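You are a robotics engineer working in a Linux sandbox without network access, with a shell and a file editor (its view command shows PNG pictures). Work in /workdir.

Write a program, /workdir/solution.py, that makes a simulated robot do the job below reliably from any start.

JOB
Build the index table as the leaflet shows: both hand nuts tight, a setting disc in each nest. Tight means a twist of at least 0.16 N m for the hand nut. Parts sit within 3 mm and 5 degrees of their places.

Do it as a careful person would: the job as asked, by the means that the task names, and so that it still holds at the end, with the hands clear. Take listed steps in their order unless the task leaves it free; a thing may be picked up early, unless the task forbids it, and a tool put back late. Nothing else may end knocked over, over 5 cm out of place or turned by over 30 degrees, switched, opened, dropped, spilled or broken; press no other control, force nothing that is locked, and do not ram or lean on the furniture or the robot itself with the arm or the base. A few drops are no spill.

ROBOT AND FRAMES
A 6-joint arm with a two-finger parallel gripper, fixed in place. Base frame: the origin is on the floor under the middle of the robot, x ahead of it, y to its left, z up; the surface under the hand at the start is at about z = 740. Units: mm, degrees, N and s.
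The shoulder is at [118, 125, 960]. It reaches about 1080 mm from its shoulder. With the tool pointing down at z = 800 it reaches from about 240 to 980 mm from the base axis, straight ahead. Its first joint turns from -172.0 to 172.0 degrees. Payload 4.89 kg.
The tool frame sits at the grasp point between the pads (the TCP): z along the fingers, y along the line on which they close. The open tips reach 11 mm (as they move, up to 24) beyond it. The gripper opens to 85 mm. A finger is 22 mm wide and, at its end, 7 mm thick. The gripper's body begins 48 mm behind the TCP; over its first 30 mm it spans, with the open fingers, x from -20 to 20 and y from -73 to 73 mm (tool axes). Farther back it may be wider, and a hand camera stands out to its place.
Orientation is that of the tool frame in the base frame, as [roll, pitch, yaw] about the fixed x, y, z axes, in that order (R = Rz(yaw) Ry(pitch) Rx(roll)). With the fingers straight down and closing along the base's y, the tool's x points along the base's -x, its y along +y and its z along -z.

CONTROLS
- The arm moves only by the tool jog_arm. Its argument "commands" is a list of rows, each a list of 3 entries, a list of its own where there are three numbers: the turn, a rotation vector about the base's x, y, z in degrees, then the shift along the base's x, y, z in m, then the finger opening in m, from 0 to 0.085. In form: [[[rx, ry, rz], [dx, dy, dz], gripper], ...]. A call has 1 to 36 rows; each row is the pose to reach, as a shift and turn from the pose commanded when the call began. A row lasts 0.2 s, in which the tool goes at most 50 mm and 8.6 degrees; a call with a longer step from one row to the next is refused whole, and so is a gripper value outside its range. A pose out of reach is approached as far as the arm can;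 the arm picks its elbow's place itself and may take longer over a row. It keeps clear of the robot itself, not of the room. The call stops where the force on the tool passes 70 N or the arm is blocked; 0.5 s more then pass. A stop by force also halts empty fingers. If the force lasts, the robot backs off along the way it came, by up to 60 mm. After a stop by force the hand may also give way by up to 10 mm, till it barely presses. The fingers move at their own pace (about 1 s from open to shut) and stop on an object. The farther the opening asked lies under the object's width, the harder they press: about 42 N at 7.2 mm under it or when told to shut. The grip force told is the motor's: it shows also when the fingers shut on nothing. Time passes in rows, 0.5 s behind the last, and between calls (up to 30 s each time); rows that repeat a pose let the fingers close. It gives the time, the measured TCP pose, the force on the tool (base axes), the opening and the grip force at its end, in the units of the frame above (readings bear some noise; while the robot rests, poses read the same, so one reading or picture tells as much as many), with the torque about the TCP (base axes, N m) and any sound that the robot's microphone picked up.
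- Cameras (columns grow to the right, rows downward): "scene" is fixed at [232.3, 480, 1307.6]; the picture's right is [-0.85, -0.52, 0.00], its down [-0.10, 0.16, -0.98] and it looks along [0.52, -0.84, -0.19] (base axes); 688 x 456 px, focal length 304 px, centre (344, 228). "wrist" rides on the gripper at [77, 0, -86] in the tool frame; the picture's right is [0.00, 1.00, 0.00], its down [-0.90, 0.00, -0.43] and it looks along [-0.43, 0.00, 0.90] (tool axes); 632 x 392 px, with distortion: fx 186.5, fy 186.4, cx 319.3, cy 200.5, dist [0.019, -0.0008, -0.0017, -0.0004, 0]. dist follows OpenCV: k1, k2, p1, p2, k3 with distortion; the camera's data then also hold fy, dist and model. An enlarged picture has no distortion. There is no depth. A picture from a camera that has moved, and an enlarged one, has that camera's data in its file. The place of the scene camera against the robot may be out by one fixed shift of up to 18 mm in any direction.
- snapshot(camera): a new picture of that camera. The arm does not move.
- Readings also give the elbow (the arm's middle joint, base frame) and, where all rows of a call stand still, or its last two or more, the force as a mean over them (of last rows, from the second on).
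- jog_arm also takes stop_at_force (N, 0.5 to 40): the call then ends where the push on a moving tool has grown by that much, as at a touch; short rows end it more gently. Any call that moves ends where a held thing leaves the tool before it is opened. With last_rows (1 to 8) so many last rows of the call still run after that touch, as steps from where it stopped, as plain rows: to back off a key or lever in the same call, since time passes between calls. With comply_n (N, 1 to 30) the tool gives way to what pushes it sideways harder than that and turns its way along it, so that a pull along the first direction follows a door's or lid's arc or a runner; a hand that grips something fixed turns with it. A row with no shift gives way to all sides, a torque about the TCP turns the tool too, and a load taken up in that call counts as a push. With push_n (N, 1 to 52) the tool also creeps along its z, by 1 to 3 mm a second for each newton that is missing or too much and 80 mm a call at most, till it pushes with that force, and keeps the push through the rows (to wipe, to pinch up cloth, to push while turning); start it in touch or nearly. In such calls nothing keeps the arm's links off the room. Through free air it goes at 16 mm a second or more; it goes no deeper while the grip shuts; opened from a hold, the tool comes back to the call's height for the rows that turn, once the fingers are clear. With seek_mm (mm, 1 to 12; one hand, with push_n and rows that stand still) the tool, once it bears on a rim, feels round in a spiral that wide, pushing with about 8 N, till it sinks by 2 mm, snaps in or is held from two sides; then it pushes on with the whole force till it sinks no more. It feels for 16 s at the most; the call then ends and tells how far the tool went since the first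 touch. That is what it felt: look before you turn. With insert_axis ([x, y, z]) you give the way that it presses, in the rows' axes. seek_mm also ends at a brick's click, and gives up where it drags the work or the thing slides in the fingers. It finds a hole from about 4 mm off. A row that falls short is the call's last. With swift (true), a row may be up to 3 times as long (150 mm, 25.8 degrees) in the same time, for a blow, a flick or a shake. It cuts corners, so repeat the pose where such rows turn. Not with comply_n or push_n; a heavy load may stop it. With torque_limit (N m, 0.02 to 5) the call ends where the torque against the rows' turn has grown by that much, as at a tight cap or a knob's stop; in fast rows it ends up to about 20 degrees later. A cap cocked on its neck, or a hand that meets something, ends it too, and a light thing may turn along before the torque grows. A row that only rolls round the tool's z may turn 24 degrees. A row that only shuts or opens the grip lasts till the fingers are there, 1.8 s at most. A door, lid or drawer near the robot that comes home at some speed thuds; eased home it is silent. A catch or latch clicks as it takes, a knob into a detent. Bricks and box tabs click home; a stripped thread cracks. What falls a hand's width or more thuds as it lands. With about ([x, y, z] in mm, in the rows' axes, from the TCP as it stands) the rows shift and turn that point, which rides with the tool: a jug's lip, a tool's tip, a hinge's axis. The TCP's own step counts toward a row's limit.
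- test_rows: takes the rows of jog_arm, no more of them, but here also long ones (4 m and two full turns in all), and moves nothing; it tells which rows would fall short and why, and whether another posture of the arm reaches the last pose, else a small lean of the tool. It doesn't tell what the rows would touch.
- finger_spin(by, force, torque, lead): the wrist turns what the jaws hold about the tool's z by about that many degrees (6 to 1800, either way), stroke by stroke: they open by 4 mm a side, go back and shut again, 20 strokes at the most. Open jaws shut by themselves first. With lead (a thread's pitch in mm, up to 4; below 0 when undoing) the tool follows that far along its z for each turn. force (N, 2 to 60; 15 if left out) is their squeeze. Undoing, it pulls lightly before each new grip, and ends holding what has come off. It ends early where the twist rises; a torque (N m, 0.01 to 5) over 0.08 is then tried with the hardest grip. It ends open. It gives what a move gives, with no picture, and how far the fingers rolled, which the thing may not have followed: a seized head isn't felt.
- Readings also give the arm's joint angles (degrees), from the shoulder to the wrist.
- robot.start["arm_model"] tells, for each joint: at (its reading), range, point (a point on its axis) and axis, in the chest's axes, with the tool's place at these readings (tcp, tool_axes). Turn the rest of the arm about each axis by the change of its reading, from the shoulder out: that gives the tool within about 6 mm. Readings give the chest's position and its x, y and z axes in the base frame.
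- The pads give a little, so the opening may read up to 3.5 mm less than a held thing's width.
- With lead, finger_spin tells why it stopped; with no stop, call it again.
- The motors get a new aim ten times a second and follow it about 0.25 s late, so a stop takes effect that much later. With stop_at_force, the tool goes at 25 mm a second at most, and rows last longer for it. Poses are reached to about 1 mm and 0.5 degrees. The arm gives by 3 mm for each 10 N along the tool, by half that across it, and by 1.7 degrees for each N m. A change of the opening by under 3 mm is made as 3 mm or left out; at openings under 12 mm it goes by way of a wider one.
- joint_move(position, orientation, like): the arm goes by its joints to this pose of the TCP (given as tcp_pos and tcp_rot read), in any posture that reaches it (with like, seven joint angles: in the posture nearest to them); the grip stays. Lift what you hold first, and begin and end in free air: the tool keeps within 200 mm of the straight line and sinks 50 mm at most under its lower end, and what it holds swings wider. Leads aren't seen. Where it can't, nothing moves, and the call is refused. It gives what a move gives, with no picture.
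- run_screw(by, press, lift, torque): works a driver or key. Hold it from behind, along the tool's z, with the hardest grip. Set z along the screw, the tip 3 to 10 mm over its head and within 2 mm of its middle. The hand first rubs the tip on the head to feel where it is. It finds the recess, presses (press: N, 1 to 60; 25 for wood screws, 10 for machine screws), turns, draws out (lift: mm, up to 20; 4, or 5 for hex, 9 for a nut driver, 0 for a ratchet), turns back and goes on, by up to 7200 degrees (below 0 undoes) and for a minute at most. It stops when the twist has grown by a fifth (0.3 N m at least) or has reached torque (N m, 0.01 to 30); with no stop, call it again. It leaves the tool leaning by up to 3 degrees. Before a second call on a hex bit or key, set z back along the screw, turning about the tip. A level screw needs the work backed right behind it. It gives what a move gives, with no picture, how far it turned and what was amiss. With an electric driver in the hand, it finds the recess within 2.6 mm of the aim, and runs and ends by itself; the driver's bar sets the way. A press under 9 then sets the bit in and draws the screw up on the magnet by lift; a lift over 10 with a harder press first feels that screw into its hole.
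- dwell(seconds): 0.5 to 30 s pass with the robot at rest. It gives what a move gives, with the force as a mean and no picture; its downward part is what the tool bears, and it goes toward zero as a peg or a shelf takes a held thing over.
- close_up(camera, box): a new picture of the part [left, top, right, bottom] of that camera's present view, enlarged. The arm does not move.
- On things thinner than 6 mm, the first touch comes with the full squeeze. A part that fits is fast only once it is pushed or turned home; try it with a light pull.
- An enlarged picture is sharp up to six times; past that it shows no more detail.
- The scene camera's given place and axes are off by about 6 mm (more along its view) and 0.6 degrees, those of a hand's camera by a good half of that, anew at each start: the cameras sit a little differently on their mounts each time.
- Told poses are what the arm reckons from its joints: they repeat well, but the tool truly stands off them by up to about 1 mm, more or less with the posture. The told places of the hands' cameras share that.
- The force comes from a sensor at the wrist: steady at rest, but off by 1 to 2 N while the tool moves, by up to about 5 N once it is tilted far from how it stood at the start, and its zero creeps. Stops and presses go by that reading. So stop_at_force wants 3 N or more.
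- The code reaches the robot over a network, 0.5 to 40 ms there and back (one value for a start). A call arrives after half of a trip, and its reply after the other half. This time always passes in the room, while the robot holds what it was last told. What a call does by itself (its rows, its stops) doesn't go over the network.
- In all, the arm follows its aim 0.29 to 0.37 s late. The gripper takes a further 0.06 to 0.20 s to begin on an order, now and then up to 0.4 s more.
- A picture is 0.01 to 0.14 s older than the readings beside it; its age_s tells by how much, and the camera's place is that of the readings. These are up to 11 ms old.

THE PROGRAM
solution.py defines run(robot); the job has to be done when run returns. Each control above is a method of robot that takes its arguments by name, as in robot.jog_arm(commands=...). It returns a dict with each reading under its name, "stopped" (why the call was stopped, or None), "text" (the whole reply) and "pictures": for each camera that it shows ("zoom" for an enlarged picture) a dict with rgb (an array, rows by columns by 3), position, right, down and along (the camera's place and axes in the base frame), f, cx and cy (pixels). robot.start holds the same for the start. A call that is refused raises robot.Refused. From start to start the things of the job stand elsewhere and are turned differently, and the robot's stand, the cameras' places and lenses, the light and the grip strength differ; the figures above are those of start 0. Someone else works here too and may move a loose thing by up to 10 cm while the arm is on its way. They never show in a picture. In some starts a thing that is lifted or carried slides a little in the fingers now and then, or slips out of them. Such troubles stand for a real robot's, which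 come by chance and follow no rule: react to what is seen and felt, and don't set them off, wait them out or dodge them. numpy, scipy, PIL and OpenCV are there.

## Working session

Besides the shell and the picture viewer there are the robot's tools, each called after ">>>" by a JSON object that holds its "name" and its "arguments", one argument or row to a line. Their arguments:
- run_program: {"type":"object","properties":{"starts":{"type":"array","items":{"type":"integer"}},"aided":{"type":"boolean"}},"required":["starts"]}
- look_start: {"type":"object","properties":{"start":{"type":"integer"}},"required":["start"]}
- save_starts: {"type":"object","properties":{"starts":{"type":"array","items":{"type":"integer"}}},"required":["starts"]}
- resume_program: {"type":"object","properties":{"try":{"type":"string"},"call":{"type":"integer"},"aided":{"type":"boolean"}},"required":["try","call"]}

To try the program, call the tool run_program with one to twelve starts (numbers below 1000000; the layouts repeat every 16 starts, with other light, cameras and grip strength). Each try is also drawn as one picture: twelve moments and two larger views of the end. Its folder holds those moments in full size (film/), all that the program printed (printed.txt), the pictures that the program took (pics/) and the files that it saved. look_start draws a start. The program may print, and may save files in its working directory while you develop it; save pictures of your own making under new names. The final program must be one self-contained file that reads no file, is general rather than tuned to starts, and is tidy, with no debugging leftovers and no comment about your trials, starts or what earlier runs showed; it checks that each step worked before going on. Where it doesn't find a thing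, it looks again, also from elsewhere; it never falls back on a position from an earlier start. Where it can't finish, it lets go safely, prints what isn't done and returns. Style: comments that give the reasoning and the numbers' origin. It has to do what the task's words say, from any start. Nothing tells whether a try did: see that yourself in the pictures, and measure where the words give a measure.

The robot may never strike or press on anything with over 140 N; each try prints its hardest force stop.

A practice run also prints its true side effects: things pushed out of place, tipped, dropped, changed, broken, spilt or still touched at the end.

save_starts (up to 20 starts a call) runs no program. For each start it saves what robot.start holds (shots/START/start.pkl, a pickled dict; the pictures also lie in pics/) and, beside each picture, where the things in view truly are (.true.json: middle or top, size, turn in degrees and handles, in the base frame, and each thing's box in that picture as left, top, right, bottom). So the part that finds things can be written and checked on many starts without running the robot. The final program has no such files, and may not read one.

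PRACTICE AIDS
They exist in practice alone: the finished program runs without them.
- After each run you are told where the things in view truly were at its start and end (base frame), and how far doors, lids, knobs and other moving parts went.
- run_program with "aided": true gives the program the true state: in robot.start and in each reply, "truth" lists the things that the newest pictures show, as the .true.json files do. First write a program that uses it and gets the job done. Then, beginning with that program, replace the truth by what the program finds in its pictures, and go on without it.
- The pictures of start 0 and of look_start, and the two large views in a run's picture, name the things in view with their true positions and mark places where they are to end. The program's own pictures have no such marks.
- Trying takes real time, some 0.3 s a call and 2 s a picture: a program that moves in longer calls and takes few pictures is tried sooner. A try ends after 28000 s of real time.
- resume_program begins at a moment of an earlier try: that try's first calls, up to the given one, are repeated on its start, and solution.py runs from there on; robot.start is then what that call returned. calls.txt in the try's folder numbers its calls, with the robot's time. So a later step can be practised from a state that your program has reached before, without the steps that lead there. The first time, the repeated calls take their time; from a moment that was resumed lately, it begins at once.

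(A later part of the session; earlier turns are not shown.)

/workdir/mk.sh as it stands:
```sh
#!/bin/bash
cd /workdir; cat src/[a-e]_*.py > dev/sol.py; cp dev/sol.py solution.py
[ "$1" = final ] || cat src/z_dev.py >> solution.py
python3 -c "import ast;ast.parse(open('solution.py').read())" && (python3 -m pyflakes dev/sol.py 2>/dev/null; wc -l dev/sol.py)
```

```bash
cd /workdir && sed -n 1,330p src/e_job.py
```

```text
# ---------------------------------------------------------------------------- the steps

HOVER = 55.0          # the TCP's height over a thing's top for a close picture
PALM = 48.0           # the gripper's body begins this far behind the TCP
BACK, FORTH = -38, 54  # leans, a quarter turn apart, at which camera and gripper stay clear of the table
TIGHT = 0.225         # the 0.16 N m asked for, plus the thread's own friction and the sensor's noise

# `seat` gives the part's pose at the end; the top of what it goes onto stands `entry` higher.
Step = namedtuple("Step", "name kind seat entry")


@dataclass
class Grip:
    """How a thing lies in the hand."""
    thing: Thing
    offset: np.ndarray      # its foot in the tool frame
    spin: float             # its yaw less the hand's
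    lean: float             # the hand's lean at which it is level

    def foot(self, hand):
        return hand.tcp + hand.axes @ self.offset

    def hand_at(self, foot, yaw):
        hand = Hand(foot, yaw, self.lean)
        return hand.moved(-hand.axes @ self.offset)


def planned_grip(thing, yaw, lean):
    kind = thing.kind
    if lean == 0:
        return Grip(thing, (kind.tips + fingertip(kind.width)) * UP, thing.pose[3] - yaw, 0.0)
    # Leaning, the tips' lower corner goes deepest; the pads touch the part 6 mm along the tips from it.
    tips = (kind.tips if kind.width < kind.radius or kind is NUT else 2.5) + 6 * np.sin(np.radians(lean))
    offset = np.array([-5, 0, fingertip(kind.width)]) - tips * Hand(None, yaw, lean).axes[2]
    return Grip(thing, offset, thing.pose[3] - yaw, lean)


def fallen(thing):
    return bool(thing.kind.turned) or tilt(thing.pose) > 30


def jaws(kind, play):
    return min(85.0, kind.width + play)


class Job:
    def __init__(self, robot):
        self.arm = Arm(robot)
        self.bench = Bench(self.arm)
        self.grip = None
        self.shunned = []       # hand yaws at which the present part couldn't be gripped

    def built(self, kind):
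        return [t for t in self.bench.built if t.kind is kind]

    def look_at(self, thing, margin):
        kind = thing.kind
        return self.arm.look_at(thing.at(0.6 * kind.height * UP), max(kind.radius, kind.height / 2 + 10) + margin)

    def held(self):
        """The held thing, with its pose as the arm's reading and the grip tell it."""
        grip, axes = self.grip, self.arm.axes
        turned = axes @ Hand(None, -grip.spin, grip.lean).axes.T
        yaw = bearing(turned[:, 0])
        grip.thing.pose = np.r_[self.arm.tcp + axes @ grip.offset, yaw, turn_of(turned @ turn(-yaw * UP))[:2]]
        return grip.thing

    def note_grip(self, thing, pose):
        axes = self.arm.axes
        lean = np.degrees(np.arcsin(attitude(pose)[:, 2] @ axes[:, 0]))
        offset = (pose[:3] - self.arm.tcp) @ axes * [1, 0, 1]       # the fingers centre it
        self.grip = Grip(thing, offset, pose[3] - bearing(axes[:, 1]) - 90, lean)

    # ---- choosing how to hold a part

    def unease(self, hand, opening, cloud):
        """What speaks against a pose: little clearance above all, then a wound-up wrist."""
        if not hand.reachable():
            return np.inf
        gaps = self.bench.clearances(hand, opening, cloud)
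        return sum(max(0, 25 - gap) + 5 * max(0, 6 - gap) for gap in gaps) + abs(hand.posture()[2]) / 40

    def placing(self, grip, seat, cloud):
        """The best hand yaw to set a part down with, and what speaks against it."""
        kind = grip.thing.kind
        period = kind.period if kind.period > 45 else 15        # nuts and round parts may sit at any yaw
        yaws = seat[3] - grip.spin + np.arange(0, 360, period)
        hands = [grip.hand_at(seat[:3], yaw) for yaw in yaws]
        costs = np.array([self.unease(hand, jaws(kind, 12), cloud) for hand in hands])
        if kind in (DRIVER, PULLEY):        # the camera has to see the driver's nose
            costs += np.abs(wrap(yaws - seat[3])) / 10
        if kind is PULLEY:                  # the wrist needs a quarter turn in hand
            costs += [max(0, abs(hand.posture()[2]) - 110) / 2 for hand in hands]
        return yaws[costs.argmin()], costs.min()

    def choose_grip(self, thing, seat):
        """The best grip that the arm reaches, upright if it can be.  Returns the hand's yaw and the grip."""
        kind, cloud = thing.kind, self.bench.cloud(but=thing)
        # The pads lie best on two lobes of a nut.
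        yaws = thing.pose[3] + 22.5 + np.arange(0, 360, 45 if kind is NUT else 7.5)
        for lean in (0, *range(10, 51, 5)):
            options = []
            for yaw in yaws:
                grip = planned_grip(thing, yaw, lean)
                hand = grip.hand_at(thing.pose[:3], yaw)
                if hand.moved((HOVER + 15) * UP).reachable():
                    cost = self.unease(hand, jaws(kind, 18), cloud) + abs(self.arm.hand.turn_to(hand)) / 200
                    cost += sum(max(0, 40 - abs(wrap(yaw - other, 180))) for other in self.shunned)
                    if kind.period > 45 and lean == 0:
                        cost += self.placing(grip, seat, cloud)[1]
                    options.append((cost, yaw, grip))
            cost, yaw, grip = min(options, key=lambda o: o[0], default=(np.inf, 0, None))
            if cost < np.inf:
                return yaw, grip
        self.bench.refuted.append(thing)
        raise Setback(f"the {kind.name} lies out of reach")

    # ---- picking up and setting down

    def sight(self, thing, reach, yaws=None):
        """Measures a loose part from where the hand is, and sees which way up it lies."""
        view, solids = self.look_at(thing, reach + 5), self.bench.solids(but=thing)
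        pose, share = locate(view, thing.kind, thing.pose, reach, yaws, solids)
        kind, other = thing.kind, thing.kind.reverse
        if other:
            other_pose, other_share = locate(view, other, thing.pose, reach, yaws, solids)
            if other_share > max(share + 0.1, SURE):
                kind, pose, share = other, other_pose, other_share
        if share < FOUND:
            self.bench.refuted.append(thing)
            raise Setback(f"the {kind.name} isn't where it was")
        thing.kind, thing.pose = kind, pose

    def reach_for(self, hand):
        if not self.arm.feel(hand, 7):
            self.shunned.append(hand.yaw)
            raise Setback("the fingers met something on the way down")

    def grasp(self, width):
        arm = self.arm
        arm.set_opening(0.0)
        if abs(arm.width - width) > 3.5:
            self.shunned.append(arm.hand.yaw)
            raise Setback("the grip failed")
        arm.holding = width

    def pick(self, thing, seat):
        arm, bench, kind = self.arm, self.bench, thing.kind
        yaw, grip = self.choose_grip(thing, seat)
        arm.opening = 85.0
        hand = grip.hand_at(thing.pose[:3], yaw)
        bench.travel(hand.moved((thing.pose[2] + kind.height + HOVER - hand.tcp[2]) * UP), floor=40)
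        self.sight(thing, 15)
        if thing.kind is not kind:
            self.stand_up(thing)
            raise Setback(f"the {kind.name} lay upside down")
        pose = thing.pose
        if kind.period:
            yaw += wrap(pose[3] - grip.spin - yaw, kind.period)
        hand = grip.hand_at(pose[:3], yaw)
        arm.opening = jaws(kind, 18)
        arm.move(hand.moved((kind.height - kind.tips + 12) * UP), step=15, rest=2)
        self.reach_for(hand)
        thing.pose, share = locate(self.look_at(thing, 8), kind, pose, 4, [0], bench.solids(but=thing))
        if share < FOUND or apart(pose, thing.pose) > 3:
            self.shunned.append(yaw)
            raise Setback(f"the {kind.name} isn't between the fingers")
        self.grasp(kind.width)
        self.note_grip(thing, thing.pose)

    def turning_grips(self, thing):
        """The ways to grip a fallen part: the hand, the width, and the part's kind and grip when it is set down."""
        kind, after = thing.kind, thing.kind.turned or thing.kind
        if after is kind:       # leaning
            spin, half = bearing(attitude(thing.pose)[:, 2]) - thing.pose[3], tilt(thing.pose) / 2
            ways = [(spin, -half, half), (spin + 180, half, -half)]
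        elif after.turned:      # upside down
            ways = [(spin, BACK, FORTH) for spin in np.arange(22.5, 360, 45)]
        else:
            ways = [(spin + half, *leans) for spin in range(0, 360, kind.period)
                    for half, leans in ((0, (BACK, FORTH)), (180, (FORTH, BACK)))]
            # Where neither is within reach, it is taken by its faces and first laid elsewhere.
            ways += [(spin, lean, lean) for spin in (90, 270) for lean in (0, 25, 50)]
        for spin, lean, last in ways:
            then, width = (kind, after.height) if lean == last else (after, kind.width)
            # The part's middle lies near the corner of the pads that is lowest while the part is flat.
            pad = np.array([-5 * np.sign(lean if after.turned else last), 0, fingertip(width) - 3])
            hand = Hand(thing.at(kind.height / 2 * UP), thing.pose[3] + spin, lean)
            tcp = hand.tcp - hand.axes @ pad
            corner = min((tcp + hand.axes @ [x, 0, fingertip(width)])[2] for x in (-11, 11))
            tcp[2] += max(0, self.bench.table + 2.5 - corner)
            foot = (hand.tcp - tcp) @ hand.axes - then.height / 2 * hand._replace(lean=last).axes[2]
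            yield hand._replace(tcp=tcp), width, then, Grip(thing, foot, -spin * (lean == last), last)

    def best_turn(self, thing, cloud):
        """What speaks against the best of the turning grips, and that grip."""
        return min(((self.unease(hand, width + 16, cloud) + self.unease(hand.moved(45 * UP), width + 16, cloud)
                     + 100 * (hand.lean == grip.lean), hand, width, then, grip)
                    for hand, width, then, grip in self.turning_grips(thing)), key=lambda o: o[0])

    def turn_over(self, thing):
        """The hand takes a fallen part leaning one way, and sets it down leaning the other."""
        arm = self.arm
        cost, hand, width, then, grip = self.best_turn(thing, self.bench.cloud(but=thing))
        if cost == np.inf:
            raise Setback(f"the {then.name} lies out of reach")
        arm.opening = width + 16
        self.bench.travel(hand.moved(45 * UP))
        self.reach_for(hand)
        self.grasp(width)
        thing.kind, self.grip = then, grip
        arm.move(hand.moved(45 * UP))
        self.set_down(space=100)
        arm.move(arm.hand.moved(45 * UP), step=15)

    def stand_up(self, thing):
        """Stands a part up if it has fallen over, by a quarter turn at a time."""
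        for _ in range(5):
            if fallen(thing):
                # Seen along its axis, a part on its side shows its place best.
                top = thing.pose[3] if thing.kind.turned else bearing(attitude(thing.pose)[:, 2])
                hand = Hand(thing.pose[:3] + (thing.kind.height + HOVER) * UP, top, 0.0)
                self.arm.opening = 85.0
                self.bench.travel(self.bench.vantage(hand.moved(yaw=180 * (abs(hand.posture()[2]) > 150))), floor=60)
                self.sight(thing, 20, np.arange(-24, 25, 3))
            if not fallen(thing):
                return
            self.turn_over(thing)
        raise Setback(f"the {thing.kind.name} couldn't be stood up")

    def carry(self, foot, yaw):
        floor = 10 + max(t.kind.height for t in self.bench.loose)     # any of them may have been moved into the way
        self.bench.travel(self.grip.hand_at(foot, yaw), self.grip, floor)

    def withdraw(self, step):
        """Draws the held part straight up if it is on its post or peg.  Returns whether it came free."""
        seat, pose = step.seat(), self.held().pose
        rise = seat[2] + step.entry + 5 - pose[2]
        return apart(pose, seat) > 8 or rise < 1 or self.arm.feel(self.arm.hand.moved(rise * UP), 15)

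    def release(self):
        thing, self.grip = self.held(), None
        self.arm.set_opening(jaws(thing.kind, 12))
        return thing

    def set_down(self, space=40):
        """Sets the held part on the table, where it can be gripped again."""
        arm, bench, grip, kind = self.arm, self.bench, self.grip, self.grip.thing.kind
        grip.lean = np.clip(grip.lean, BACK, FORTH)
        cloud = bench.cloud(but=grip.thing)

        def cost(yaw):
            hand = grip.hand_at(spot, yaw)
            ahead = self.best_turn(Thing(kind, level(spot, yaw + grip.spin)), cloud)[0] if kind.turned else 0
            return self.unease(hand, jaws(kind, 12), cloud) + abs(arm.hand.turn_to(hand)) / 10 + min(ahead, 200)

        for _ in range(4):
            spot = bench.free_spot(self.held(), space)
            yaw = min(arm.hand.yaw + np.arange(-180, 180, 15), key=cost)
            self.carry(spot + (DRIVER.height + 5) * UP, yaw)
            arm.feel(grip.hand_at(spot - 3 * UP, yaw), 5)
            if self.held().pose[2] < spot[2] + 6:
                break
            bench.bare[apart(CELLS, spot) < 70] = False       # something has been moved there
        thing = self.release()
        thing.pose = level(np.r_[thing.pose[:2], spot[2]], thing.pose[3])

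    # ---- putting on

    def check_work(self):
        """Measures the bed anew, as tightening a nut or someone else may have moved it."""
        work, hiding = self.bench.assembly(), self.held().solids()
        view = self.arm.look_at(work.at(30 * UP), 150)
        seen = view.sees(work.edges()[0], [*hiding, *work.solids()])
        if seen.sum() < 30:       # a held wheel can hide nearly all of it
            return
        visible = Kind("assembly", [], work.kind.solids, [work.kind.edges[seen]], period=360)
        pose, share = fit([view], visible, work.pose, [3, 3, 0, 1, 0, 0], (3, 2, 1.2, 0.8, 0.8), hiding)
        if share < 0.3:
            raise Setback("the bed isn't where it was")
        # One picture is good to about 1 mm, so a shift as small as that is only partly believed.
        belief = 1.0 if apart(pose, work.pose) > 2 else 0.35 * (seen.sum() > 100)
        self.bench.move_bed(work.pose + belief * (pose - work.pose))

    def check_grip(self):
        """Measures the held part, which may have slid in the fingers."""
        thing = self.held()
        kind, view, yaws = thing.kind, self.look_at(thing, 12), np.arange(-14, 15, 2)
        pose, share = locate(view, kind, thing.pose, 4, yaws)
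        free, _ = refine([view], kind, pose)
        # One picture tells the height less well than the grip did, so only a clear change is believed.
        askew = False
        if share < 0.55 or apart(pose, thing.pose) > 1.5 or abs(free[2] - pose[2]) > 1.3 or tilt(free - pose) > 1.5:
            tries = [locate(view, kind, thing.pose + level(drop * UP), 10, yaws) for drop in np.arange(-12, 5, 1.5)]
            pose, share = max((refine([view], kind, pose) for pose, _ in tries), key=lambda f: f[1])
            askew = tilt(pose - thing.pose) > 2.5
            pose, share = locate(view, kind, np.r_[pose[:4], thing.pose[4:]], 1, [0])
        if askew or share < FOUND + 0.1:
            raise Setback(f"the {kind.name} lies askew in the fingers")
        self.note_grip(thing, pose)

    def lower(self, height):
        """Lowers the held part to 2.5 mm under a height, or until it bears, giving way sideways to the post.
        Returns how far above that height its foot is."""
        self.arm.feel(self.arm.hand.moved((height - 2.5 - self.held().pose[2]) * UP), 7, comply_n=2.5)
        return self.held().pose[2] - height

    def thread_on(self, seat, entry, yaw, rest):
        """Lowers the held part to `rest` over its seat, and returns how far above the seat it came to bear.
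        Where it catches on a rim, a post's tip or its shoulder, the hand feels round for the way in."""
        arm = self.arm
        arm.move(self.grip.hand_at(seat[:3] + (entry + 3) * UP, yaw), step=15)
        gap = self.lower(seat[2] + rest) + rest
        for _ in range(4):
            if gap < min(entry - 2, 12):        # squares, the lock disc and threads stop a part 7 to 10 mm short
                return gap
            arm.send([arm.hand] * 3, push_n=6, seek_mm=5)
            gap = self.held().pose[2] - seat[2]
        raise Setback(f"the {self.grip.thing.kind.name} didn't go on")

    def rock_home(self, seat, yaw, gap, step):
        """Tries yaws to either side until a wheel drops past the lock disc or over the square."""
        arm, off = self.arm, 0
        for k in (0, 1, -1, 2, -2, 3, -3, 4, -4):
            if gap < 3:
                break
            off = k * step
            arm.move(arm.hand.moved(2 * UP)._replace(yaw=yaw + off), rest=0)
            gap = self.lower(seat[2])
        if gap >= 3:
```

```bash
cd /workdir && sed -n 330,600p src/e_job.py; cat src/z_dev.py
```

```text
        if gap >= 3:
            raise Setback(f"the {self.grip.thing.kind.name} didn't go home")
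        if off:
            arm.roll(-off, 0.4, torque_limit=0.15)

    def key_pulley(self, seat, gap):
        """The pulley's square socket can't be seen, so it is turned under a light push until it drops."""
        arm, rocks = self.arm, 0
        way = 1 if arm.hand.posture()[2] > 0 else -1
        for _ in range(32):
            if gap < 2.5:
                return
            arm.roll(7.5 * way, 1.3, push_n=4)
            before, gap = gap, self.held().pose[2] - seat[2]
            # On the square's lead-in the pulley takes the driver along, so there it is rocked instead.
            rocks = 4 if gap < before - 1.2 else max(0, rocks - 1)
            if rocks:
                way = -way
            if abs(arm.hand.posture()[2]) > 160:
                way = 1 if arm.hand.posture()[2] > 0 else -1
        raise Setback("the pulley didn't drop onto its square")

    def driver_error(self):
        """How far the driver's pin points beside the stripe, or None if it isn't seen."""
        bench, driver = self.bench, self.built(DRIVER)[0]
        view, solids = self.arm.look_at(driver.at(np.array([15, 0, 15])), 80), bench.solids(but=driver)
        pose, _ = locate(view, DRIVER, driver.pose, 0, None, solids)
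        pose, share = fit([view], DRIVER, pose, [1, 1, 2, 3, 1, 1], (1.5, 1, 0.6, 0.6), solids)
        if share < FOUND:
            return None
        driver.pose[3] = pose[3]
        return wrap(pose[3] - bench.bed.pose[3])

    def aim_driver(self):
        """Turns the driver by the held pulley.  The square's play swallows the first two or three degrees."""
        for _ in range(7):
            self.held()
            error = self.driver_error()
            if error is None or abs(error) < 1.2:
                return
            self.arm.follow([self.arm.hand.moved(yaw=-np.clip(error, -60, 60))], turn_step=3)

    def true_driver(self):
        """The driver turns freely on its post, so a nut or a finger may have dragged it off the stripe."""
        arm, bench, pulley = self.arm, self.bench, self.built(PULLEY)[0]
        foot = pulley.pose[:3].copy()
        grip = planned_grip(pulley, pulley.pose[3], 0)
        yaw, _ = self.placing(grip, level(foot, bench.bed.pose[3]), bench.cloud(but=pulley))
        for attempt in range(5):
            try:
                arm.opening = jaws(PULLEY, 16)
                bench.travel(grip.hand_at(foot + (60 + 10 * attempt) * UP, yaw))
                error = self.driver_error()
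                if error is not None and abs(error) < 2.2:
                    return
                if error is not None:
                    self.reach_for(grip.hand_at(foot, yaw))
                    self.grasp(PULLEY.width)
                    self.grip = grip
                    self.aim_driver()
            except Setback as setback:
                print(f"turning the driver: {setback}")
            self.grip, pulley.pose = None, level(foot)
            arm.set_opening(jaws(PULLEY, 12))
        print("The driver's pin wasn't seen to point to the stripe.")

    def tighten(self, seat):
        """Runs the nut down in strokes of whole lobes, so that each new grip finds the lobes as they were."""
        arm, zero, axis = self.arm, 0.02, self.arm.hand.tcp[:2]
        arm.holding = None
        for _ in range(16):
            # A torque stop comes a row late, so the last turns are slow.
            speed = 23 if self.held().pose[2] - seat[2] > 3 else 11.5
            ran = arm.roll(-45 * ((165 - arm.hand.posture()[2]) // 45), speed, push_n=4, torque_limit=0.1)
            if not ran and self.pull_tight(zero):
                if self.held().pose[2] - seat[2] > 4:
                    raise GiveUp("the nut binds before it is home")
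                return
            height = max(arm.tcp[2], seat[2] + self.grip.offset[2])
            arm.set_opening(jaws(NUT, 13))
            arm.roll(45 * ((165 + arm.hand.posture()[2]) // 45), 23)
            arm.move(arm.hand._replace(tcp=np.r_[axis, height]), rest=0)
            zero += (arm.reading["wrist_torque"][2] - zero) / 3
            arm.set_opening(0.0)
            if abs(arm.width - NUT.width) > 3.5:
                raise Setback("the nut came off its post")
        raise Setback("the nut doesn't get tight")

    def pull_tight(self, zero):
        """Turns on in small steps, as far as the wrist goes, until two readings in a row show the twist."""
        arm, last = self.arm, 0.0
        for _ in range(20):
            if arm.hand.posture()[2] > 169:
                break
            arm.follow([arm.hand.moved(yaw=-1.5 if last > TIGHT else -3)], rest=2)
            twist = arm.reading["wrist_torque"][2] - zero
            if min(twist, last) > TIGHT:
                return True
            last = twist
        return False

    def inspect(self, thing, seat):
        """Looks at a part that has been let go of; it has to lie on its seat."""
        arm, bench, kind = self.arm, self.bench, thing.kind
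        height = max(seat[2] + kind.height + HOVER, bench.table + STAR_POST[2] + 40)
        arm.move(arm.hand.moved((height - arm.hand.tcp[2]) * UP), step=25, rest=0)
        arm.opening = 85.0
        arm.follow([arm.hand], rest=2)
        thing.pose = seat.copy()
        view, solids = self.look_at(thing, 10), bench.solids(but=thing)
        pose, share = locate(view, kind, seat, 5, None if kind is NUT else np.arange(-12, 13, 1.5), solids)
        pose, share = max((pose, share), refine([view], kind, pose, solids), key=lambda f: f[1])
        if share < FOUND or not sits(kind, pose, seat):
            raise Setback(f"the {kind.name} doesn't sit right")
        thing.pose[3] = pose[3]

    def put_on(self, thing, step):
        """Takes a part from wherever it lies to its seat."""
        arm, kind = self.arm, step.kind
        self.stand_up(thing)
        on_post = apart(thing.pose, step.seat()) < 3
        aslant = tilt(thing.pose) > 3 or (thing.pose[2] > self.bench.table + 3 and not on_post)
        self.pick(thing, step.seat())
        if not (kind is NUT and on_post):       # a nut may have caught its thread
            if not self.withdraw(step):
                raise Setback(f"the {kind.name} is stuck on its post")
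            if aslant or self.grip.lean > 5:
                self.set_down()
                self.pick(thing, step.seat())
            yaw, _ = self.placing(self.grip, step.seat(), self.bench.cloud(but=thing))
            self.carry(step.seat()[:3] + (step.entry + 14) * UP, yaw)
            self.check_work()
            self.check_grip()
            seat = step.seat()
            if kind.period > 45:
                yaw += wrap(seat[3] - self.grip.spin - yaw, kind.period)
            # The palm would meet the post before a bush is down, so the bush slides the last few mm.
            rest = max(0.0, step.entry + 5 - PALM - self.grip.offset[2])
            gap = self.thread_on(seat, step.entry, yaw, rest)
            if kind is PULLEY:
                self.key_pulley(seat, gap)
                self.aim_driver()
            elif kind in (STAR, DIAL):
                self.rock_home(seat, yaw, gap, 0.8 if kind is STAR else 1.5)
            elif kind is not NUT and gap > rest + 3:
                raise Setback(f"the {kind.name} stuck on the way down")
        if kind is NUT:
            self.tighten(step.seat())
        self.release()
        self.inspect(thing, step.seat())

    def let_go(self, step):
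        """After a setback: a held part goes back onto the table; empty fingers open and rise."""
        if self.arm.holding and self.withdraw(step):
            self.set_down()
        else:
            if self.grip:
                self.held()
            self.grip = None
            self.arm.set_opening(max(self.arm.width, jaws(step.kind, 14)))
        self.bench.rise()

    def do(self, step):
        """One step, with a fresh look round after each setback."""
        bench, kind = self.bench, step.kind
        self.shunned, thing, trouble = [], None, None
        for _ in range(12):
            try:
                if trouble:
                    self.let_go(step)
                if trouble or bench.missing(kind):
                    bench.look_again(kind, thing.pose if thing else step.seat(), step.seat())
                # What lies on the bed is in the way of the others, so it comes first.
                thing = min((t for t in bench.loose if t.kind.name == kind.name), default=None,
                            key=lambda t: apart(t.pose, bench.bed.pose) - 1000 * (t.pose[2] > bench.table + 3))
                if not thing:
                    raise GiveUp(f"no {kind.name} was found")
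                if thing.kind is kind and kind is not NUT and sits(kind, thing.pose, step.seat()):
                    thing.pose = np.r_[step.seat()[:3], thing.pose[3], 0, 0]
                else:
                    self.put_on(thing, step)
                bench.loose.remove(thing)
                bench.built.append(thing)
                return
            except Setback as setback:
                trouble = str(setback)
                print(f"{step.name}: {trouble}")
        raise GiveUp(trouble)

    def steps(self):
        bed = self.bench.bed

        def on_post(name, kind, post, height):
            return Step(name, kind, lambda: level(bed.at(np.r_[post[:2], height]), bed.pose[3]), post[2] - height)

        def on_peg(k):
            return lambda: level(self.built(DIAL)[0].at(PEG_CIRCLE * heading(CORNERS[k]) + 8 * UP))

        def in_nest(k):
            return lambda: self.built(NEST)[k].pose + level(11.7 * UP)

        # Each seat's height is the sum of what lies under it; the nuts bear on the posts' shoulders.
        return [on_post("tall bush", TALL_BUSH, STAR_POST, 17), on_post("short bush", SHORT_BUSH, DRIVER_POST, 17),
                on_post("driver wheel", DRIVER, DRIVER_POST, 27), on_post("star wheel", STAR, STAR_POST, 33),
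                on_post("toothed pulley", PULLEY, DRIVER_POST, 58), on_post("hand nut on the driver post", NUT, DRIVER_POST, 78.5),
                on_post("dial plate", DIAL, STAR_POST, 57), on_post("hand nut on the star post", NUT, STAR_POST, 83.5),
                *[Step(f"disc nest {k + 1}", NEST, on_peg(k), 8) for k in range(4)],
                *[Step(f"setting disc {k + 1}", DISC, in_nest(k), 4.3) for k in range(4)]]

    def give_up(self, step):
        """Leaves the hand empty and clear.  A part that can't be taken to a free spot is lowered till it bears."""
        try:
            self.let_go(step)
        except (Setback, GiveUp):
            if self.arm.holding:
                self.arm.feel(self.arm.hand.moved(-150 * UP), 5)
            self.arm.set_opening(jaws(step.kind, 14))
            self.bench.rise()

    def build(self):
        self.bench.begin()
        steps = self.steps()
        for k, step in enumerate(steps):
            try:
                self.do(step)
            except GiveUp as reason:
                print(f"Not done ({reason}):", ", ".join(s.name for s in steps[k:]))
                self.give_up(step)
                return
            if step.kind is NUT or step is steps[-1]:
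                self.true_driver()
        self.bench.rise()
        print("All steps are done.")


def sits(kind, pose, seat):
    """Whether a measured pose is that of the seat, to half of what the task allows."""
    turned = abs(wrap(pose[3] - seat[3], kind.period)) if kind.period > 45 else 0
    return apart(pose, seat) < 1.8 and abs(pose[2] - seat[2]) < 2 and tilt(pose) < 3 and turned < (15 if kind is DRIVER else 3.5)


def run(robot):
    try:
        Job(robot).build()
    except (GiveUp, Setback) as reason:
        print("Not done:", reason)


# ---- development logging
import pickle as _pk, sys as _sys, traceback as _tb
np.set_printoptions(precision=2, suppress=True, linewidth=200)
_LOG = open('dev.txt', 'w', buffering=1); _V = []; _N = [0]
def _log(*a): print(*a, file=_LOG)
_print = print
def print(*a, **k):
    _print(*a, **k)
    if 'file' not in k: _print('>>>', *a, file=_LOG)
def _who():
    f = _sys._getframe(2); n = []
    while f and len(n) < 2:
        if f.f_code.co_name not in ('follow', 'move', 'feel', 'look_at', 'enlarge', '_send', '_enl', '_loc', '<lambda>', 'locate', '<genexpr>', 'roll'): n.append(f.f_code.co_name)
        f = f.f_back
    return '<'.join(n)
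_s0 = Arm.send
def _send(self, hands, **o):
    _N[0] += 1
    try: return _s0(self, hands, **o)
    finally:
        r = self.reading; h = hands[-1]
        _log('#%d t=%.1f %s n=%d p=%s y=%.1f l=%.1f e=%s r=%s F=%s T=%s w=%.1f %s %s' % (_N[0], r['time_s'], _who(), len(hands), np.round(self.tcp, 1), wrap(h.yaw), h.lean, np.round(self.tcp - h.tcp, 1), np.round(turn_of(self.axes @ h.axes.T), 1), r['contact_force'], r['wrist_torque'], r['gripper_width'], (r['stopped'] or '')[8:60], [l[:80] for l in r['text'].split('\n') if any(w in l.lower() for w in ('sound', 'heard', 'thud', 'click', 'crack'))] or ''))
Arm.send = _send
_e0 = Arm.enlarge
def _enl(self, box):
    _N[0] += 1; v = _e0(self, box); v.n = _N[0]; _V.append((_N[0], _who(), v.tcp, v.tool, v.opening, self.mount.copy())); _log('#%d picture %s' % (_N[0], _who())); return v
Arm.enlarge = _enl
_f0 = fit; _F = []; _H = []
def fit(views, kind, pose, spread, windows, solids=()):
    x, q = _f0(views, kind, pose, spread, windows, solids)
    c = _sys._getframe(1).f_code.co_name
    if c == 'identify': _H.append((q, kind, x.copy()))
    elif c not in ('locate', 'find_bed', 'refine'):
        _log('   fit', c, kind.name, 'q=%.2f' % q, 'x', x, 'd', x - pose); _F.append((getattr(views[-1], 'n', 0), kind.name, np.array(pose), x.copy(), q, list(solids)))
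    return x, q
_l0 = locate
def locate(view, kind, pose, reach, yaws=None, solids=()):
    x, q = _l0(view, kind, pose, reach, yaws, solids)
    c = _sys._getframe(1).f_code.co_name
    if c != 'take_stock' and reach != 10:
        _log('   locate', c, kind.name, 'q=%.2f' % q, 'x', x, 'd', (x - pose)[:4]); _F.append((view.n, kind.name, np.array(pose), x.copy(), q, list(solids)))
    return x, q
_rf0 = refine
def refine(views, kind, pose, solids=()):
    x, q = _rf0(views, kind, pose, solids); c = _sys._getframe(1).f_code.co_name
    if c != '<genexpr>': _log('   refine', c, kind.name, 'q=%.2f' % q, 'x', x, 'd', x - pose)
    return x, q
_t0 = Bench.take_stock
def _ts(self, views):
    _t0(self, views); _log('   stock missing', [k.name for k in PARTS if self.missing(k)], [(t.kind.name, *np.round(t.pose[:2]).tolist()) for t in self.loose], 'strays', [np.round(s[:2]).tolist() for s in self.strays])
    cv2.imwrite('map%d.png' % _N[0], np.dstack([np.uint8(self.bare) * 200, np.uint8(np.clip(self.room, 0, 255)), np.uint8(self.room < 0) * 255]))
Bench.take_stock = _ts
def _way(k): return 'up' if not k.turned else 'flipped' if k.turned.turned else 'side'
_h0 = Bench.identify; _I = []
def _hunt(self, views, kind, middle, seat, tt):
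    _H.clear(); s, t = _h0(self, views, kind, middle, seat, tt)
    _I.append(([v.n for v in views], kind.name, middle, seat, tt, self.table, self.bed.pose.copy(), [(t.kind.name, t.pose.copy()) for t in self.built + self.loose]))
    _log('>>> hunt #%d at' % views[0].n, np.round(middle[:2]), 'best %.2f' % s, *((_way(t.kind), np.round(t.pose - level(self.table * UP))) if t else ()))
    return s, t
Bench.identify = _hunt
_r0 = run
def run(robot):
    try: _r0(robot)
    finally: _pk.dump((_V, _F), open('views.pkl', 'wb')); _pk.dump(_I, open('hunts.pkl', 'wb'))
```

```bash
cd /workdir && ./mk.sh && cat dev/x_drop.py >> solution.py && cat >> solution.py <<'E'
_P = {k: 0.05 for k in _P}; _P['hand nut'] = 1.0
E
cat dev/x_lay.py
```

```text
1611 dev/sol.py

# ---- fault injection: lays a part on its side or upside down at some place
_RNG = [None]; _DONE = set()
_p0 = Job.put_on
def _put(self, thing, step):
    if _RNG[0] is None: _RNG[0] = np.random.default_rng(int(self.arm.wide.rgb.sum()))
    rng, kind = _RNG[0], thing.kind
    if step.name not in _DONE and kind is step.kind and kind.on_side and apart(thing.pose, SHOULDER) < 800 and rng.random() < _P[kind.name]:
        _DONE.add(step.name)
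        left = [2 if kind in (PULLEY, NUT) and rng.random() < 0.4 else 1]; n = left[0]
        thing.kind = replace(kind, turned=kind.on_side, reverse=None)
        sd, fs = self.set_down, self.bench.free_spot
        where = level(self.bench.bed.pose[:3] + rng.uniform(120, 380) * heading(rng.uniform(0, 360)))
        def free_spot(t, space): return fs(Thing(t.kind, where), 45 if left[0] == 1 else space)
        def set_down(space):
            sd(space); left[0] -= 1
            if not left[0]:
                self.arm.move(self.arm.hand.moved(45 * UP), step=15)
                raise Setback('injected %d quarter turns, at %s' % (n, np.round(thing.pose[:4])))
        self.set_down, self.bench.free_spot = set_down, free_spot
        try: self.stand_up(thing)
        finally: del self.set_down, self.bench.free_spot
    _DONE.add(step.name)
    _p0(self, thing, step)
Job.put_on = _put
_P = {"tall bush": .15, "short bush": .15, "toothed pulley": .15, "hand nut": .9, "disc nest": .1, "setting disc": .6}
```

>>> {"name": "run_program", "arguments": {
  "starts": [16,18,19,20,21,22]
}}

```text
start 16: the program ran to its end; ended at 1538 s after 695 calls; force stops 0; side effects: none; picture: runs/032_start16/film.png
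truly, at the start (base frame, mm): bed plate middle [569.0, -499.0, 788.0], turned -135.0 degrees; short bush middle [418.0, -468.0, 745.0], turned -4.0 degrees; tall bush middle [525.0, -370.0, 748.0], turned 145.0 degrees; driver wheel middle [278.0, -668.0, 759.0], turned -130.0 degrees; star wheel middle [420.0, -814.0, 755.0], turned -38.0 degrees; toothed pulley middle [619.0, -663.0, 750.0], turned -164.0 degrees; dial plate middle [714.0, -206.0, 753.0], turned -17.0 degrees; disc nest middle [924.0, -320.0, 748.0], turned -65.0 degrees; setting disc middle [179.0, -769.0, 746.0], turned 38.0 degrees; disc nest middle [909.0, -84.0, 748.0], turned -22.0 degrees; setting disc middle [461.0, -954.0, 746.0], turned 161.0 degrees; disc nest middle [949.0, -184.0, 748.0], turned -151.0 degrees; setting disc middle [205.0, -879.0, 746.0], turned -129.0 degrees; disc nest middle [937.0, -499.0, 748.0], turned -10.0 degrees; setting disc middle [361.0, -943.0, 746.0], turned 30.0 degrees; hand nut middle [459.0, -420.0, 750.0], turned 65.0 degrees
truly, at the end (base frame, mm): bed plate middle [569.0, -499.0, 788.0], turned -135.0 degrees; driver wheel middle [526.0, -542.0, 786.0], turned -135.0 degrees; star wheel middle [608.0, -459.0, 788.0], turned -45.0 degrees; toothed pulley middle [534.0, -534.0, 808.0], turned -47.0 degrees; dial plate middle [608.0, -459.0, 810.0], turned -45.0 degrees; disc nest middle [660.0, -460.0, 813.0], turned -51.0 degrees; setting disc middle [660.0, -459.0, 823.0], turned 113.0 degrees; disc nest middle [556.0, -459.0, 813.0], turned -22.0 degrees; setting disc middle [502.0, -661.0, 757.0], turned 162.0 degrees; disc nest middle [608.0, -407.0, 813.0], turned 179.0 degrees; setting disc middle [556.0, -460.0, 823.0], turned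 -54.0 degrees; disc nest middle [607.0, -512.0, 813.0], turned -25.0 degrees; setting disc middle [607.0, -407.0, 823.0], turned 61.0 degrees; hand nut middle [534.0, -534.0, 829.0], turned 71.0 degrees; hand nut middle [608.0, -460.0, 834.0], turned 19.0 degrees; leaflet middle [754.0, -765.0, 873.0], turned -139.0 degrees
hand nut on the driver post: the hand nut isn't where it was
hand nut on the star post: injected drop at 106 mm
hand nut on the star post: the hand nut lay upside down
setting disc 1: injected drop at 117 mm
setting disc 1: the setting disc isn't where it was
setting disc 2: the setting disc isn't where it was
All steps are done.

start 18: the program ran to its end; ended at 967 s after 549 calls; force stops 0; side effects: none; picture: runs/032_start18/film.png
truly, at the start (base frame, mm): bed plate middle [475.0, -461.0, 788.0], turned -135.0 degrees; short bush middle [283.0, -351.0, 745.0], turned 46.0 degrees; tall bush middle [388.0, -221.0, 748.0], turned -139.0 degrees; driver wheel middle [207.0, -564.0, 759.0], turned -131.0 degrees; star wheel middle [296.0, -749.0, 755.0], turned -142.0 degrees; toothed pulley middle [344.0, -417.0, 750.0], turned 105.0 degrees; dial plate middle [583.0, -195.0, 753.0], turned -135.0 degrees; disc nest middle [824.0, -365.0, 748.0], turned -20.0 degrees; setting disc middle [89.0, -643.0, 746.0], turned 150.0 degrees; disc nest middle [388.0, -321.0, 748.0], turned -12.0 degrees; setting disc middle [153.0, -724.0, 746.0], turned -15.0 degrees; disc nest middle [814.0, -183.0, 748.0], turned 67.0 degrees; setting disc middle [187.0, -812.0, 746.0], turned -46.0 degrees; disc nest middle [665.0, -77.0, 748.0], turned 160.0 degrees; setting disc middle [365.0, -900.0, 746.0], turned 96.0 degrees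; hand nut middle [57.0, -567.0, 750.0], turned 118.0 degrees
truly, at the end (base frame, mm): bed plate middle [475.0, -461.0, 788.0], turned -135.0 degrees; driver wheel middle [431.0, -503.0, 786.0], turned -136.0 degrees; star wheel middle [514.0, -422.0, 788.0], turned -136.0 degrees; toothed pulley middle [439.0, -495.0, 808.0], turned 132.0 degrees; dial plate middle [514.0, -422.0, 810.0], turned -135.0 degrees; disc nest middle [565.0, -422.0, 813.0], turned 10.0 degrees; setting disc middle [565.0, -423.0, 823.0], turned -135.0 degrees; disc nest middle [513.0, -474.0, 813.0], turned -9.0 degrees; setting disc middle [512.0, -474.0, 823.0], turned 16.0 degrees; disc nest middle [462.0, -421.0, 813.0], turned 83.0 degrees; setting disc middle [461.0, -421.0, 823.0], turned -1.0 degrees; disc nest middle [514.0, -370.0, 813.0], turned 130.0 degrees; setting disc middle [514.0, -370.0, 823.0], turned 127.0 degrees; hand nut middle [514.0, -422.0, 834.0], turned 22.0 degrees; hand nut middle [439.0, -496.0, 829.0], turned -175.0 degrees; leaflet middle [652.0, -725.0, 873.0], turned -144.0 degrees
hand nut on the driver post: injected drop at 52 mm
hand nut on the star post: injected drop at 117 mm
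All steps are done.

start 19: the program ran to its end; ended at 1141 s after 505 calls; force stops 0; side effects: it nut1 on the floor; picture: runs/032_start19/film.png
truly, at the start (base frame, mm): bed plate middle [457.0, -428.0, 788.0], turned 51.0 degrees; tall bush middle [357.0, -297.0, 748.0], turned -44.0 degrees; driver wheel middle [228.0, -561.0, 759.0], turned 134.0 degrees; star wheel middle [296.0, -727.0, 755.0], turned 55.0 degrees; toothed pulley middle [629.0, -447.0, 750.0], turned 46.0 degrees; dial plate middle [612.0, -189.0, 753.0], turned -133.0 degrees; disc nest middle [665.0, -339.0, 748.0], turned -122.0 degrees; setting disc middle [148.0, -763.0, 746.0], turned -26.0 degrees; disc nest middle [907.0, -206.0, 748.0], turned 18.0 degrees; setting disc middle [157.0, -908.0, 746.0], turned 131.0 degrees; disc nest middle [750.0, -410.0, 748.0], turned -18.0 degrees; setting disc middle [280.0, -899.0, 746.0], turned -9.0 degrees; disc nest middle [766.0, -120.0, 748.0], turned 162.0 degrees; setting disc middle [99.0, -594.0, 746.0], turned 98.0 degrees; hand nut middle [252.0, -387.0, 750.0], turned -139.0 degrees; hand nut middle [467.0, -623.0, 750.0], turned -70.0 degrees
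truly, at the end (base frame, mm): bed plate middle [457.0, -428.0, 788.0], turned 51.0 degrees; driver wheel middle [495.0, -380.0, 786.0], turned 50.0 degrees; toothed pulley middle [488.0, -389.0, 808.0], turned 52.0 degrees; dial plate middle [422.0, -470.0, 810.0], turned -129.0 degrees; disc nest middle [665.0, -339.0, 748.0], turned -122.0 degrees; setting disc middle [148.0, -763.0, 746.0], turned -26.0 degrees; disc nest middle [907.0, -206.0, 748.0], turned 18.0 degrees; setting disc middle [157.0, -908.0, 746.0], turned 131.0 degrees; disc nest middle [750.0, -410.0, 748.0], turned -18.0 degrees; setting disc middle [280.0, -899.0, 746.0], turned -9.0 degrees; disc nest middle [766.0, -120.0, 748.0], turned 162.0 degrees; setting disc middle [99.0, -594.0, 746.0], turned 98.0 degrees; hand nut middle [488.0, -389.0, 829.0], turned -121.0 degrees; hand nut middle [-299.0, -252.0, 10.0], turned 127.0 degrees; leaflet middle [637.0, -717.0, 873.0], turned -127.0 degrees
toothed pulley: the part left the fingers
hand nut on the driver post: injected drop at 86 mm
hand nut on the driver post: the hand nut lay upside down
hand nut on the star post: injected drop at 31 mm
hand nut on the star post: the hand nut lies out of reach
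hand nut on the star post: the hand nut lies out of reach
hand nut on the star post: the hand nut lies out of reach
hand nut on the star post: the hand nut lies out of reach
Not done (no hand nut was found): hand nut on the star post, disc nest 1, disc nest 2, disc nest 3, disc nest 4, setting disc 1, setting disc 2, setting disc 3, setting disc 4

start 20: the program ran to its end; ended at 1156 s after 680 calls; force stops 0; side effects: none; picture: runs/032_start20/film.png
truly, at the start (base frame, mm): bed plate middle [505.0, -515.0, 788.0], turned -132.0 degrees; driver wheel middle [150.0, -559.0, 759.0], turned -34.0 degrees; star wheel middle [339.0, -697.0, 755.0], turned -119.0 degrees; dial plate middle [604.0, -207.0, 753.0], turned -137.0 degrees; setting disc middle [212.0, -735.0, 746.0], turned 41.0 degrees; setting disc middle [65.0, -806.0, 746.0], turned -162.0 degrees; disc nest middle [787.0, -143.0, 748.0], turned 55.0 degrees; setting disc middle [297.0, -971.0, 746.0], turned -105.0 degrees; setting disc middle [302.0, -834.0, 746.0], turned 61.0 degrees; hand nut middle [93.0, -717.0, 750.0], turned -6.0 degrees
truly, at the end (base frame, mm): bed plate middle [509.0, -514.0, 788.0], turned -131.0 degrees; driver wheel middle [468.0, -560.0, 786.0], turned -131.0 degrees; star wheel middle [545.0, -473.0, 788.0], turned -132.0 degrees; toothed pulley middle [476.0, -552.0, 808.0], turned 51.0 degrees; dial plate middle [545.0, -473.0, 810.0], turned -131.0 degrees; disc nest middle [597.0, -469.0, 813.0], turned 45.0 degrees; setting disc middle [548.0, -525.0, 823.0], turned 40.0 degrees; disc nest middle [549.0, -525.0, 813.0], turned -159.0 degrees; setting disc middle [493.0, -476.0, 823.0], turned -72.0 degrees; disc nest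 middle [541.0, -421.0, 813.0], turned 25.0 degrees; setting disc middle [542.0, -421.0, 823.0], turned -76.0 degrees; disc nest middle [493.0, -476.0, 813.0], turned 46.0 degrees; setting disc middle [597.0, -470.0, 823.0], turned 137.0 degrees; hand nut middle [545.0, -473.0, 834.0], turned -114.0 degrees; hand nut middle [476.0, -552.0, 829.0], turned 16.0 degrees; leaflet middle [614.0, -721.0, 873.0], turned -134.0 degrees
hand nut on the driver post: injected drop at 27 mm
The driver's pin wasn't seen to point to the stripe.
hand nut on the star post: injected drop at 37 mm
All steps are done.

start 21: the program ran to its end; ended at 883 s after 498 calls; force stops 0; side effects: none; picture: runs/032_start21/film.png
truly, at the start (base frame, mm): bed plate middle [475.0, -542.0, 788.0], turned -130.0 degrees; short bush middle [470.0, -718.0, 745.0], turned -26.0 degrees; tall bush middle [397.0, -395.0, 748.0], turned 116.0 degrees; driver wheel middle [132.0, -655.0, 759.0], turned -21.0 degrees; star wheel middle [352.0, -772.0, 755.0], turned -130.0 degrees; toothed pulley middle [347.0, -421.0, 750.0], turned 44.0 degrees; dial plate middle [581.0, -257.0, 753.0], turned -129.0 degrees; disc nest middle [778.0, -123.0, 748.0], turned -74.0 degrees; setting disc middle [56.0, -802.0, 746.0], turned -84.0 degrees; disc nest middle [804.0, -480.0, 748.0], turned -24.0 degrees; setting disc middle [219.0, -802.0, 746.0], turned -126.0 degrees; disc nest middle [758.0, -301.0, 748.0], turned 61.0 degrees; setting disc middle [382.0, -968.0, 746.0], turned 60.0 degrees; disc nest middle [703.0, -423.0, 748.0], turned -42.0 degrees; setting disc middle [292.0, -929.0, 746.0], turned -154.0 degrees; hand nut middle [206.0, -519.0, 750.0], turned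 133.0 degrees
truly, at the end (base frame, mm): bed plate middle [475.0, -542.0, 788.0], turned -130.0 degrees; driver wheel middle [436.0, -589.0, 786.0], turned -130.0 degrees; star wheel middle [510.0, -500.0, 788.0], turned -129.0 degrees; toothed pulley middle [443.0, -580.0, 808.0], turned 138.0 degrees; dial plate middle [511.0, -500.0, 810.0], turned -130.0 degrees; disc nest middle [459.0, -504.0, 813.0], turned -44.0 degrees; setting disc middle [458.0, -505.0, 823.0], turned 5.0 degrees; disc nest middle [562.0, -495.0, 813.0], turned 21.0 degrees; setting disc middle [515.0, -551.0, 823.0], turned -96.0 degrees; disc nest middle [506.0, -448.0, 813.0], turned 31.0 degrees; setting disc middle [505.0, -448.0, 823.0], turned 75.0 degrees; disc nest middle [515.0, -551.0, 813.0], turned -81.0 degrees; setting disc middle [562.0, -495.0, 823.0], turned -109.0 degrees; hand nut middle [510.0, -499.0, 834.0], turned 104.0 degrees; hand nut middle [443.0, -580.0, 829.0], turned -33.0 degrees; leaflet middle [642.0, -783.0, 873.0], turned -142.0 degrees
hand nut on the driver post: injected drop at 102 mm
hand nut on the star post: injected drop at 116 mm
disc nest 1: injected drop at 84 mm
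All steps are done.

start 22: the program ran to its end; ended at 1069 s after 560 calls; force stops 0; side effects: none; picture: runs/032_start22/film.png
truly, at the start (base frame, mm): bed plate middle [502.0, -498.0, 788.0], turned -137.0 degrees; short bush middle [695.0, -491.0, 745.0], turned 46.0 degrees; tall bush middle [478.0, -302.0, 748.0], turned -100.0 degrees; driver wheel middle [226.0, -604.0, 759.0], turned -136.0 degrees; star wheel middle [355.0, -729.0, 755.0], turned -127.0 degrees; toothed pulley middle [273.0, -478.0, 750.0], turned -65.0 degrees; dial plate middle [651.0, -175.0, 753.0], turned 40.0 degrees; disc nest middle [699.0, -362.0, 748.0], turned 23.0 degrees; setting disc middle [181.0, -867.0, 746.0], turned -17.0 degrees; disc nest middle [843.0, -400.0, 748.0], turned 37.0 degrees; setting disc middle [427.0, -883.0, 746.0], turned 179.0 degrees; disc nest middle [758.0, -77.0, 748.0], turned 127.0 degrees; setting disc middle [157.0, -731.0, 746.0], turned 172.0 degrees; disc nest middle [822.0, -306.0, 748.0], turned 39.0 degrees; setting disc middle [581.0, -592.0, 746.0], turned -40.0 degrees; hand nut middle [117.0, -665.0, 750.0], turned -136.0 degrees
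truly, at the end (base frame, mm): bed plate middle [502.0, -498.0, 788.0], turned -137.0 degrees; driver wheel middle [458.0, -539.0, 786.0], turned -137.0 degrees; star wheel middle [542.0, -460.0, 788.0], turned -137.0 degrees; toothed pulley middle [466.0, -532.0, 808.0], turned 41.0 degrees; dial plate middle [542.0, -460.0, 810.0], turned 43.0 degrees; disc nest middle [540.0, -512.0, 813.0], turned -46.0 degrees; setting disc middle [490.0, -459.0, 823.0], turned 58.0 degrees; disc nest middle [594.0, -462.0, 813.0], turned 67.0 degrees; setting disc middle [594.0, -461.0, 823.0], turned -150.0 degrees; disc nest middle [491.0, -458.0, 813.0], turned 127.0 degrees; setting disc middle [544.0, -408.0, 823.0], turned -158.0 degrees; disc nest middle [544.0, -409.0, 813.0], turned 9.0 degrees; setting disc middle [540.0, -512.0, 823.0], turned -26.0 degrees; hand nut middle [465.0, -532.0, 829.0], turned -132.0 degrees; hand nut middle [542.0, -460.0, 834.0], turned 154.0 degrees; leaflet middle [743.0, -683.0, 873.0], turned -136.0 degrees
hand nut on the driver post: injected drop at 62 mm
hand nut on the star post: the hand nut lies out of reach
disc nest 1: injected drop at 63 mm
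disc nest 1: the disc nest isn't where it was
disc nest 1: the disc nest isn't where it was
disc nest 1: the disc nest isn't where it was
All steps are done.
```

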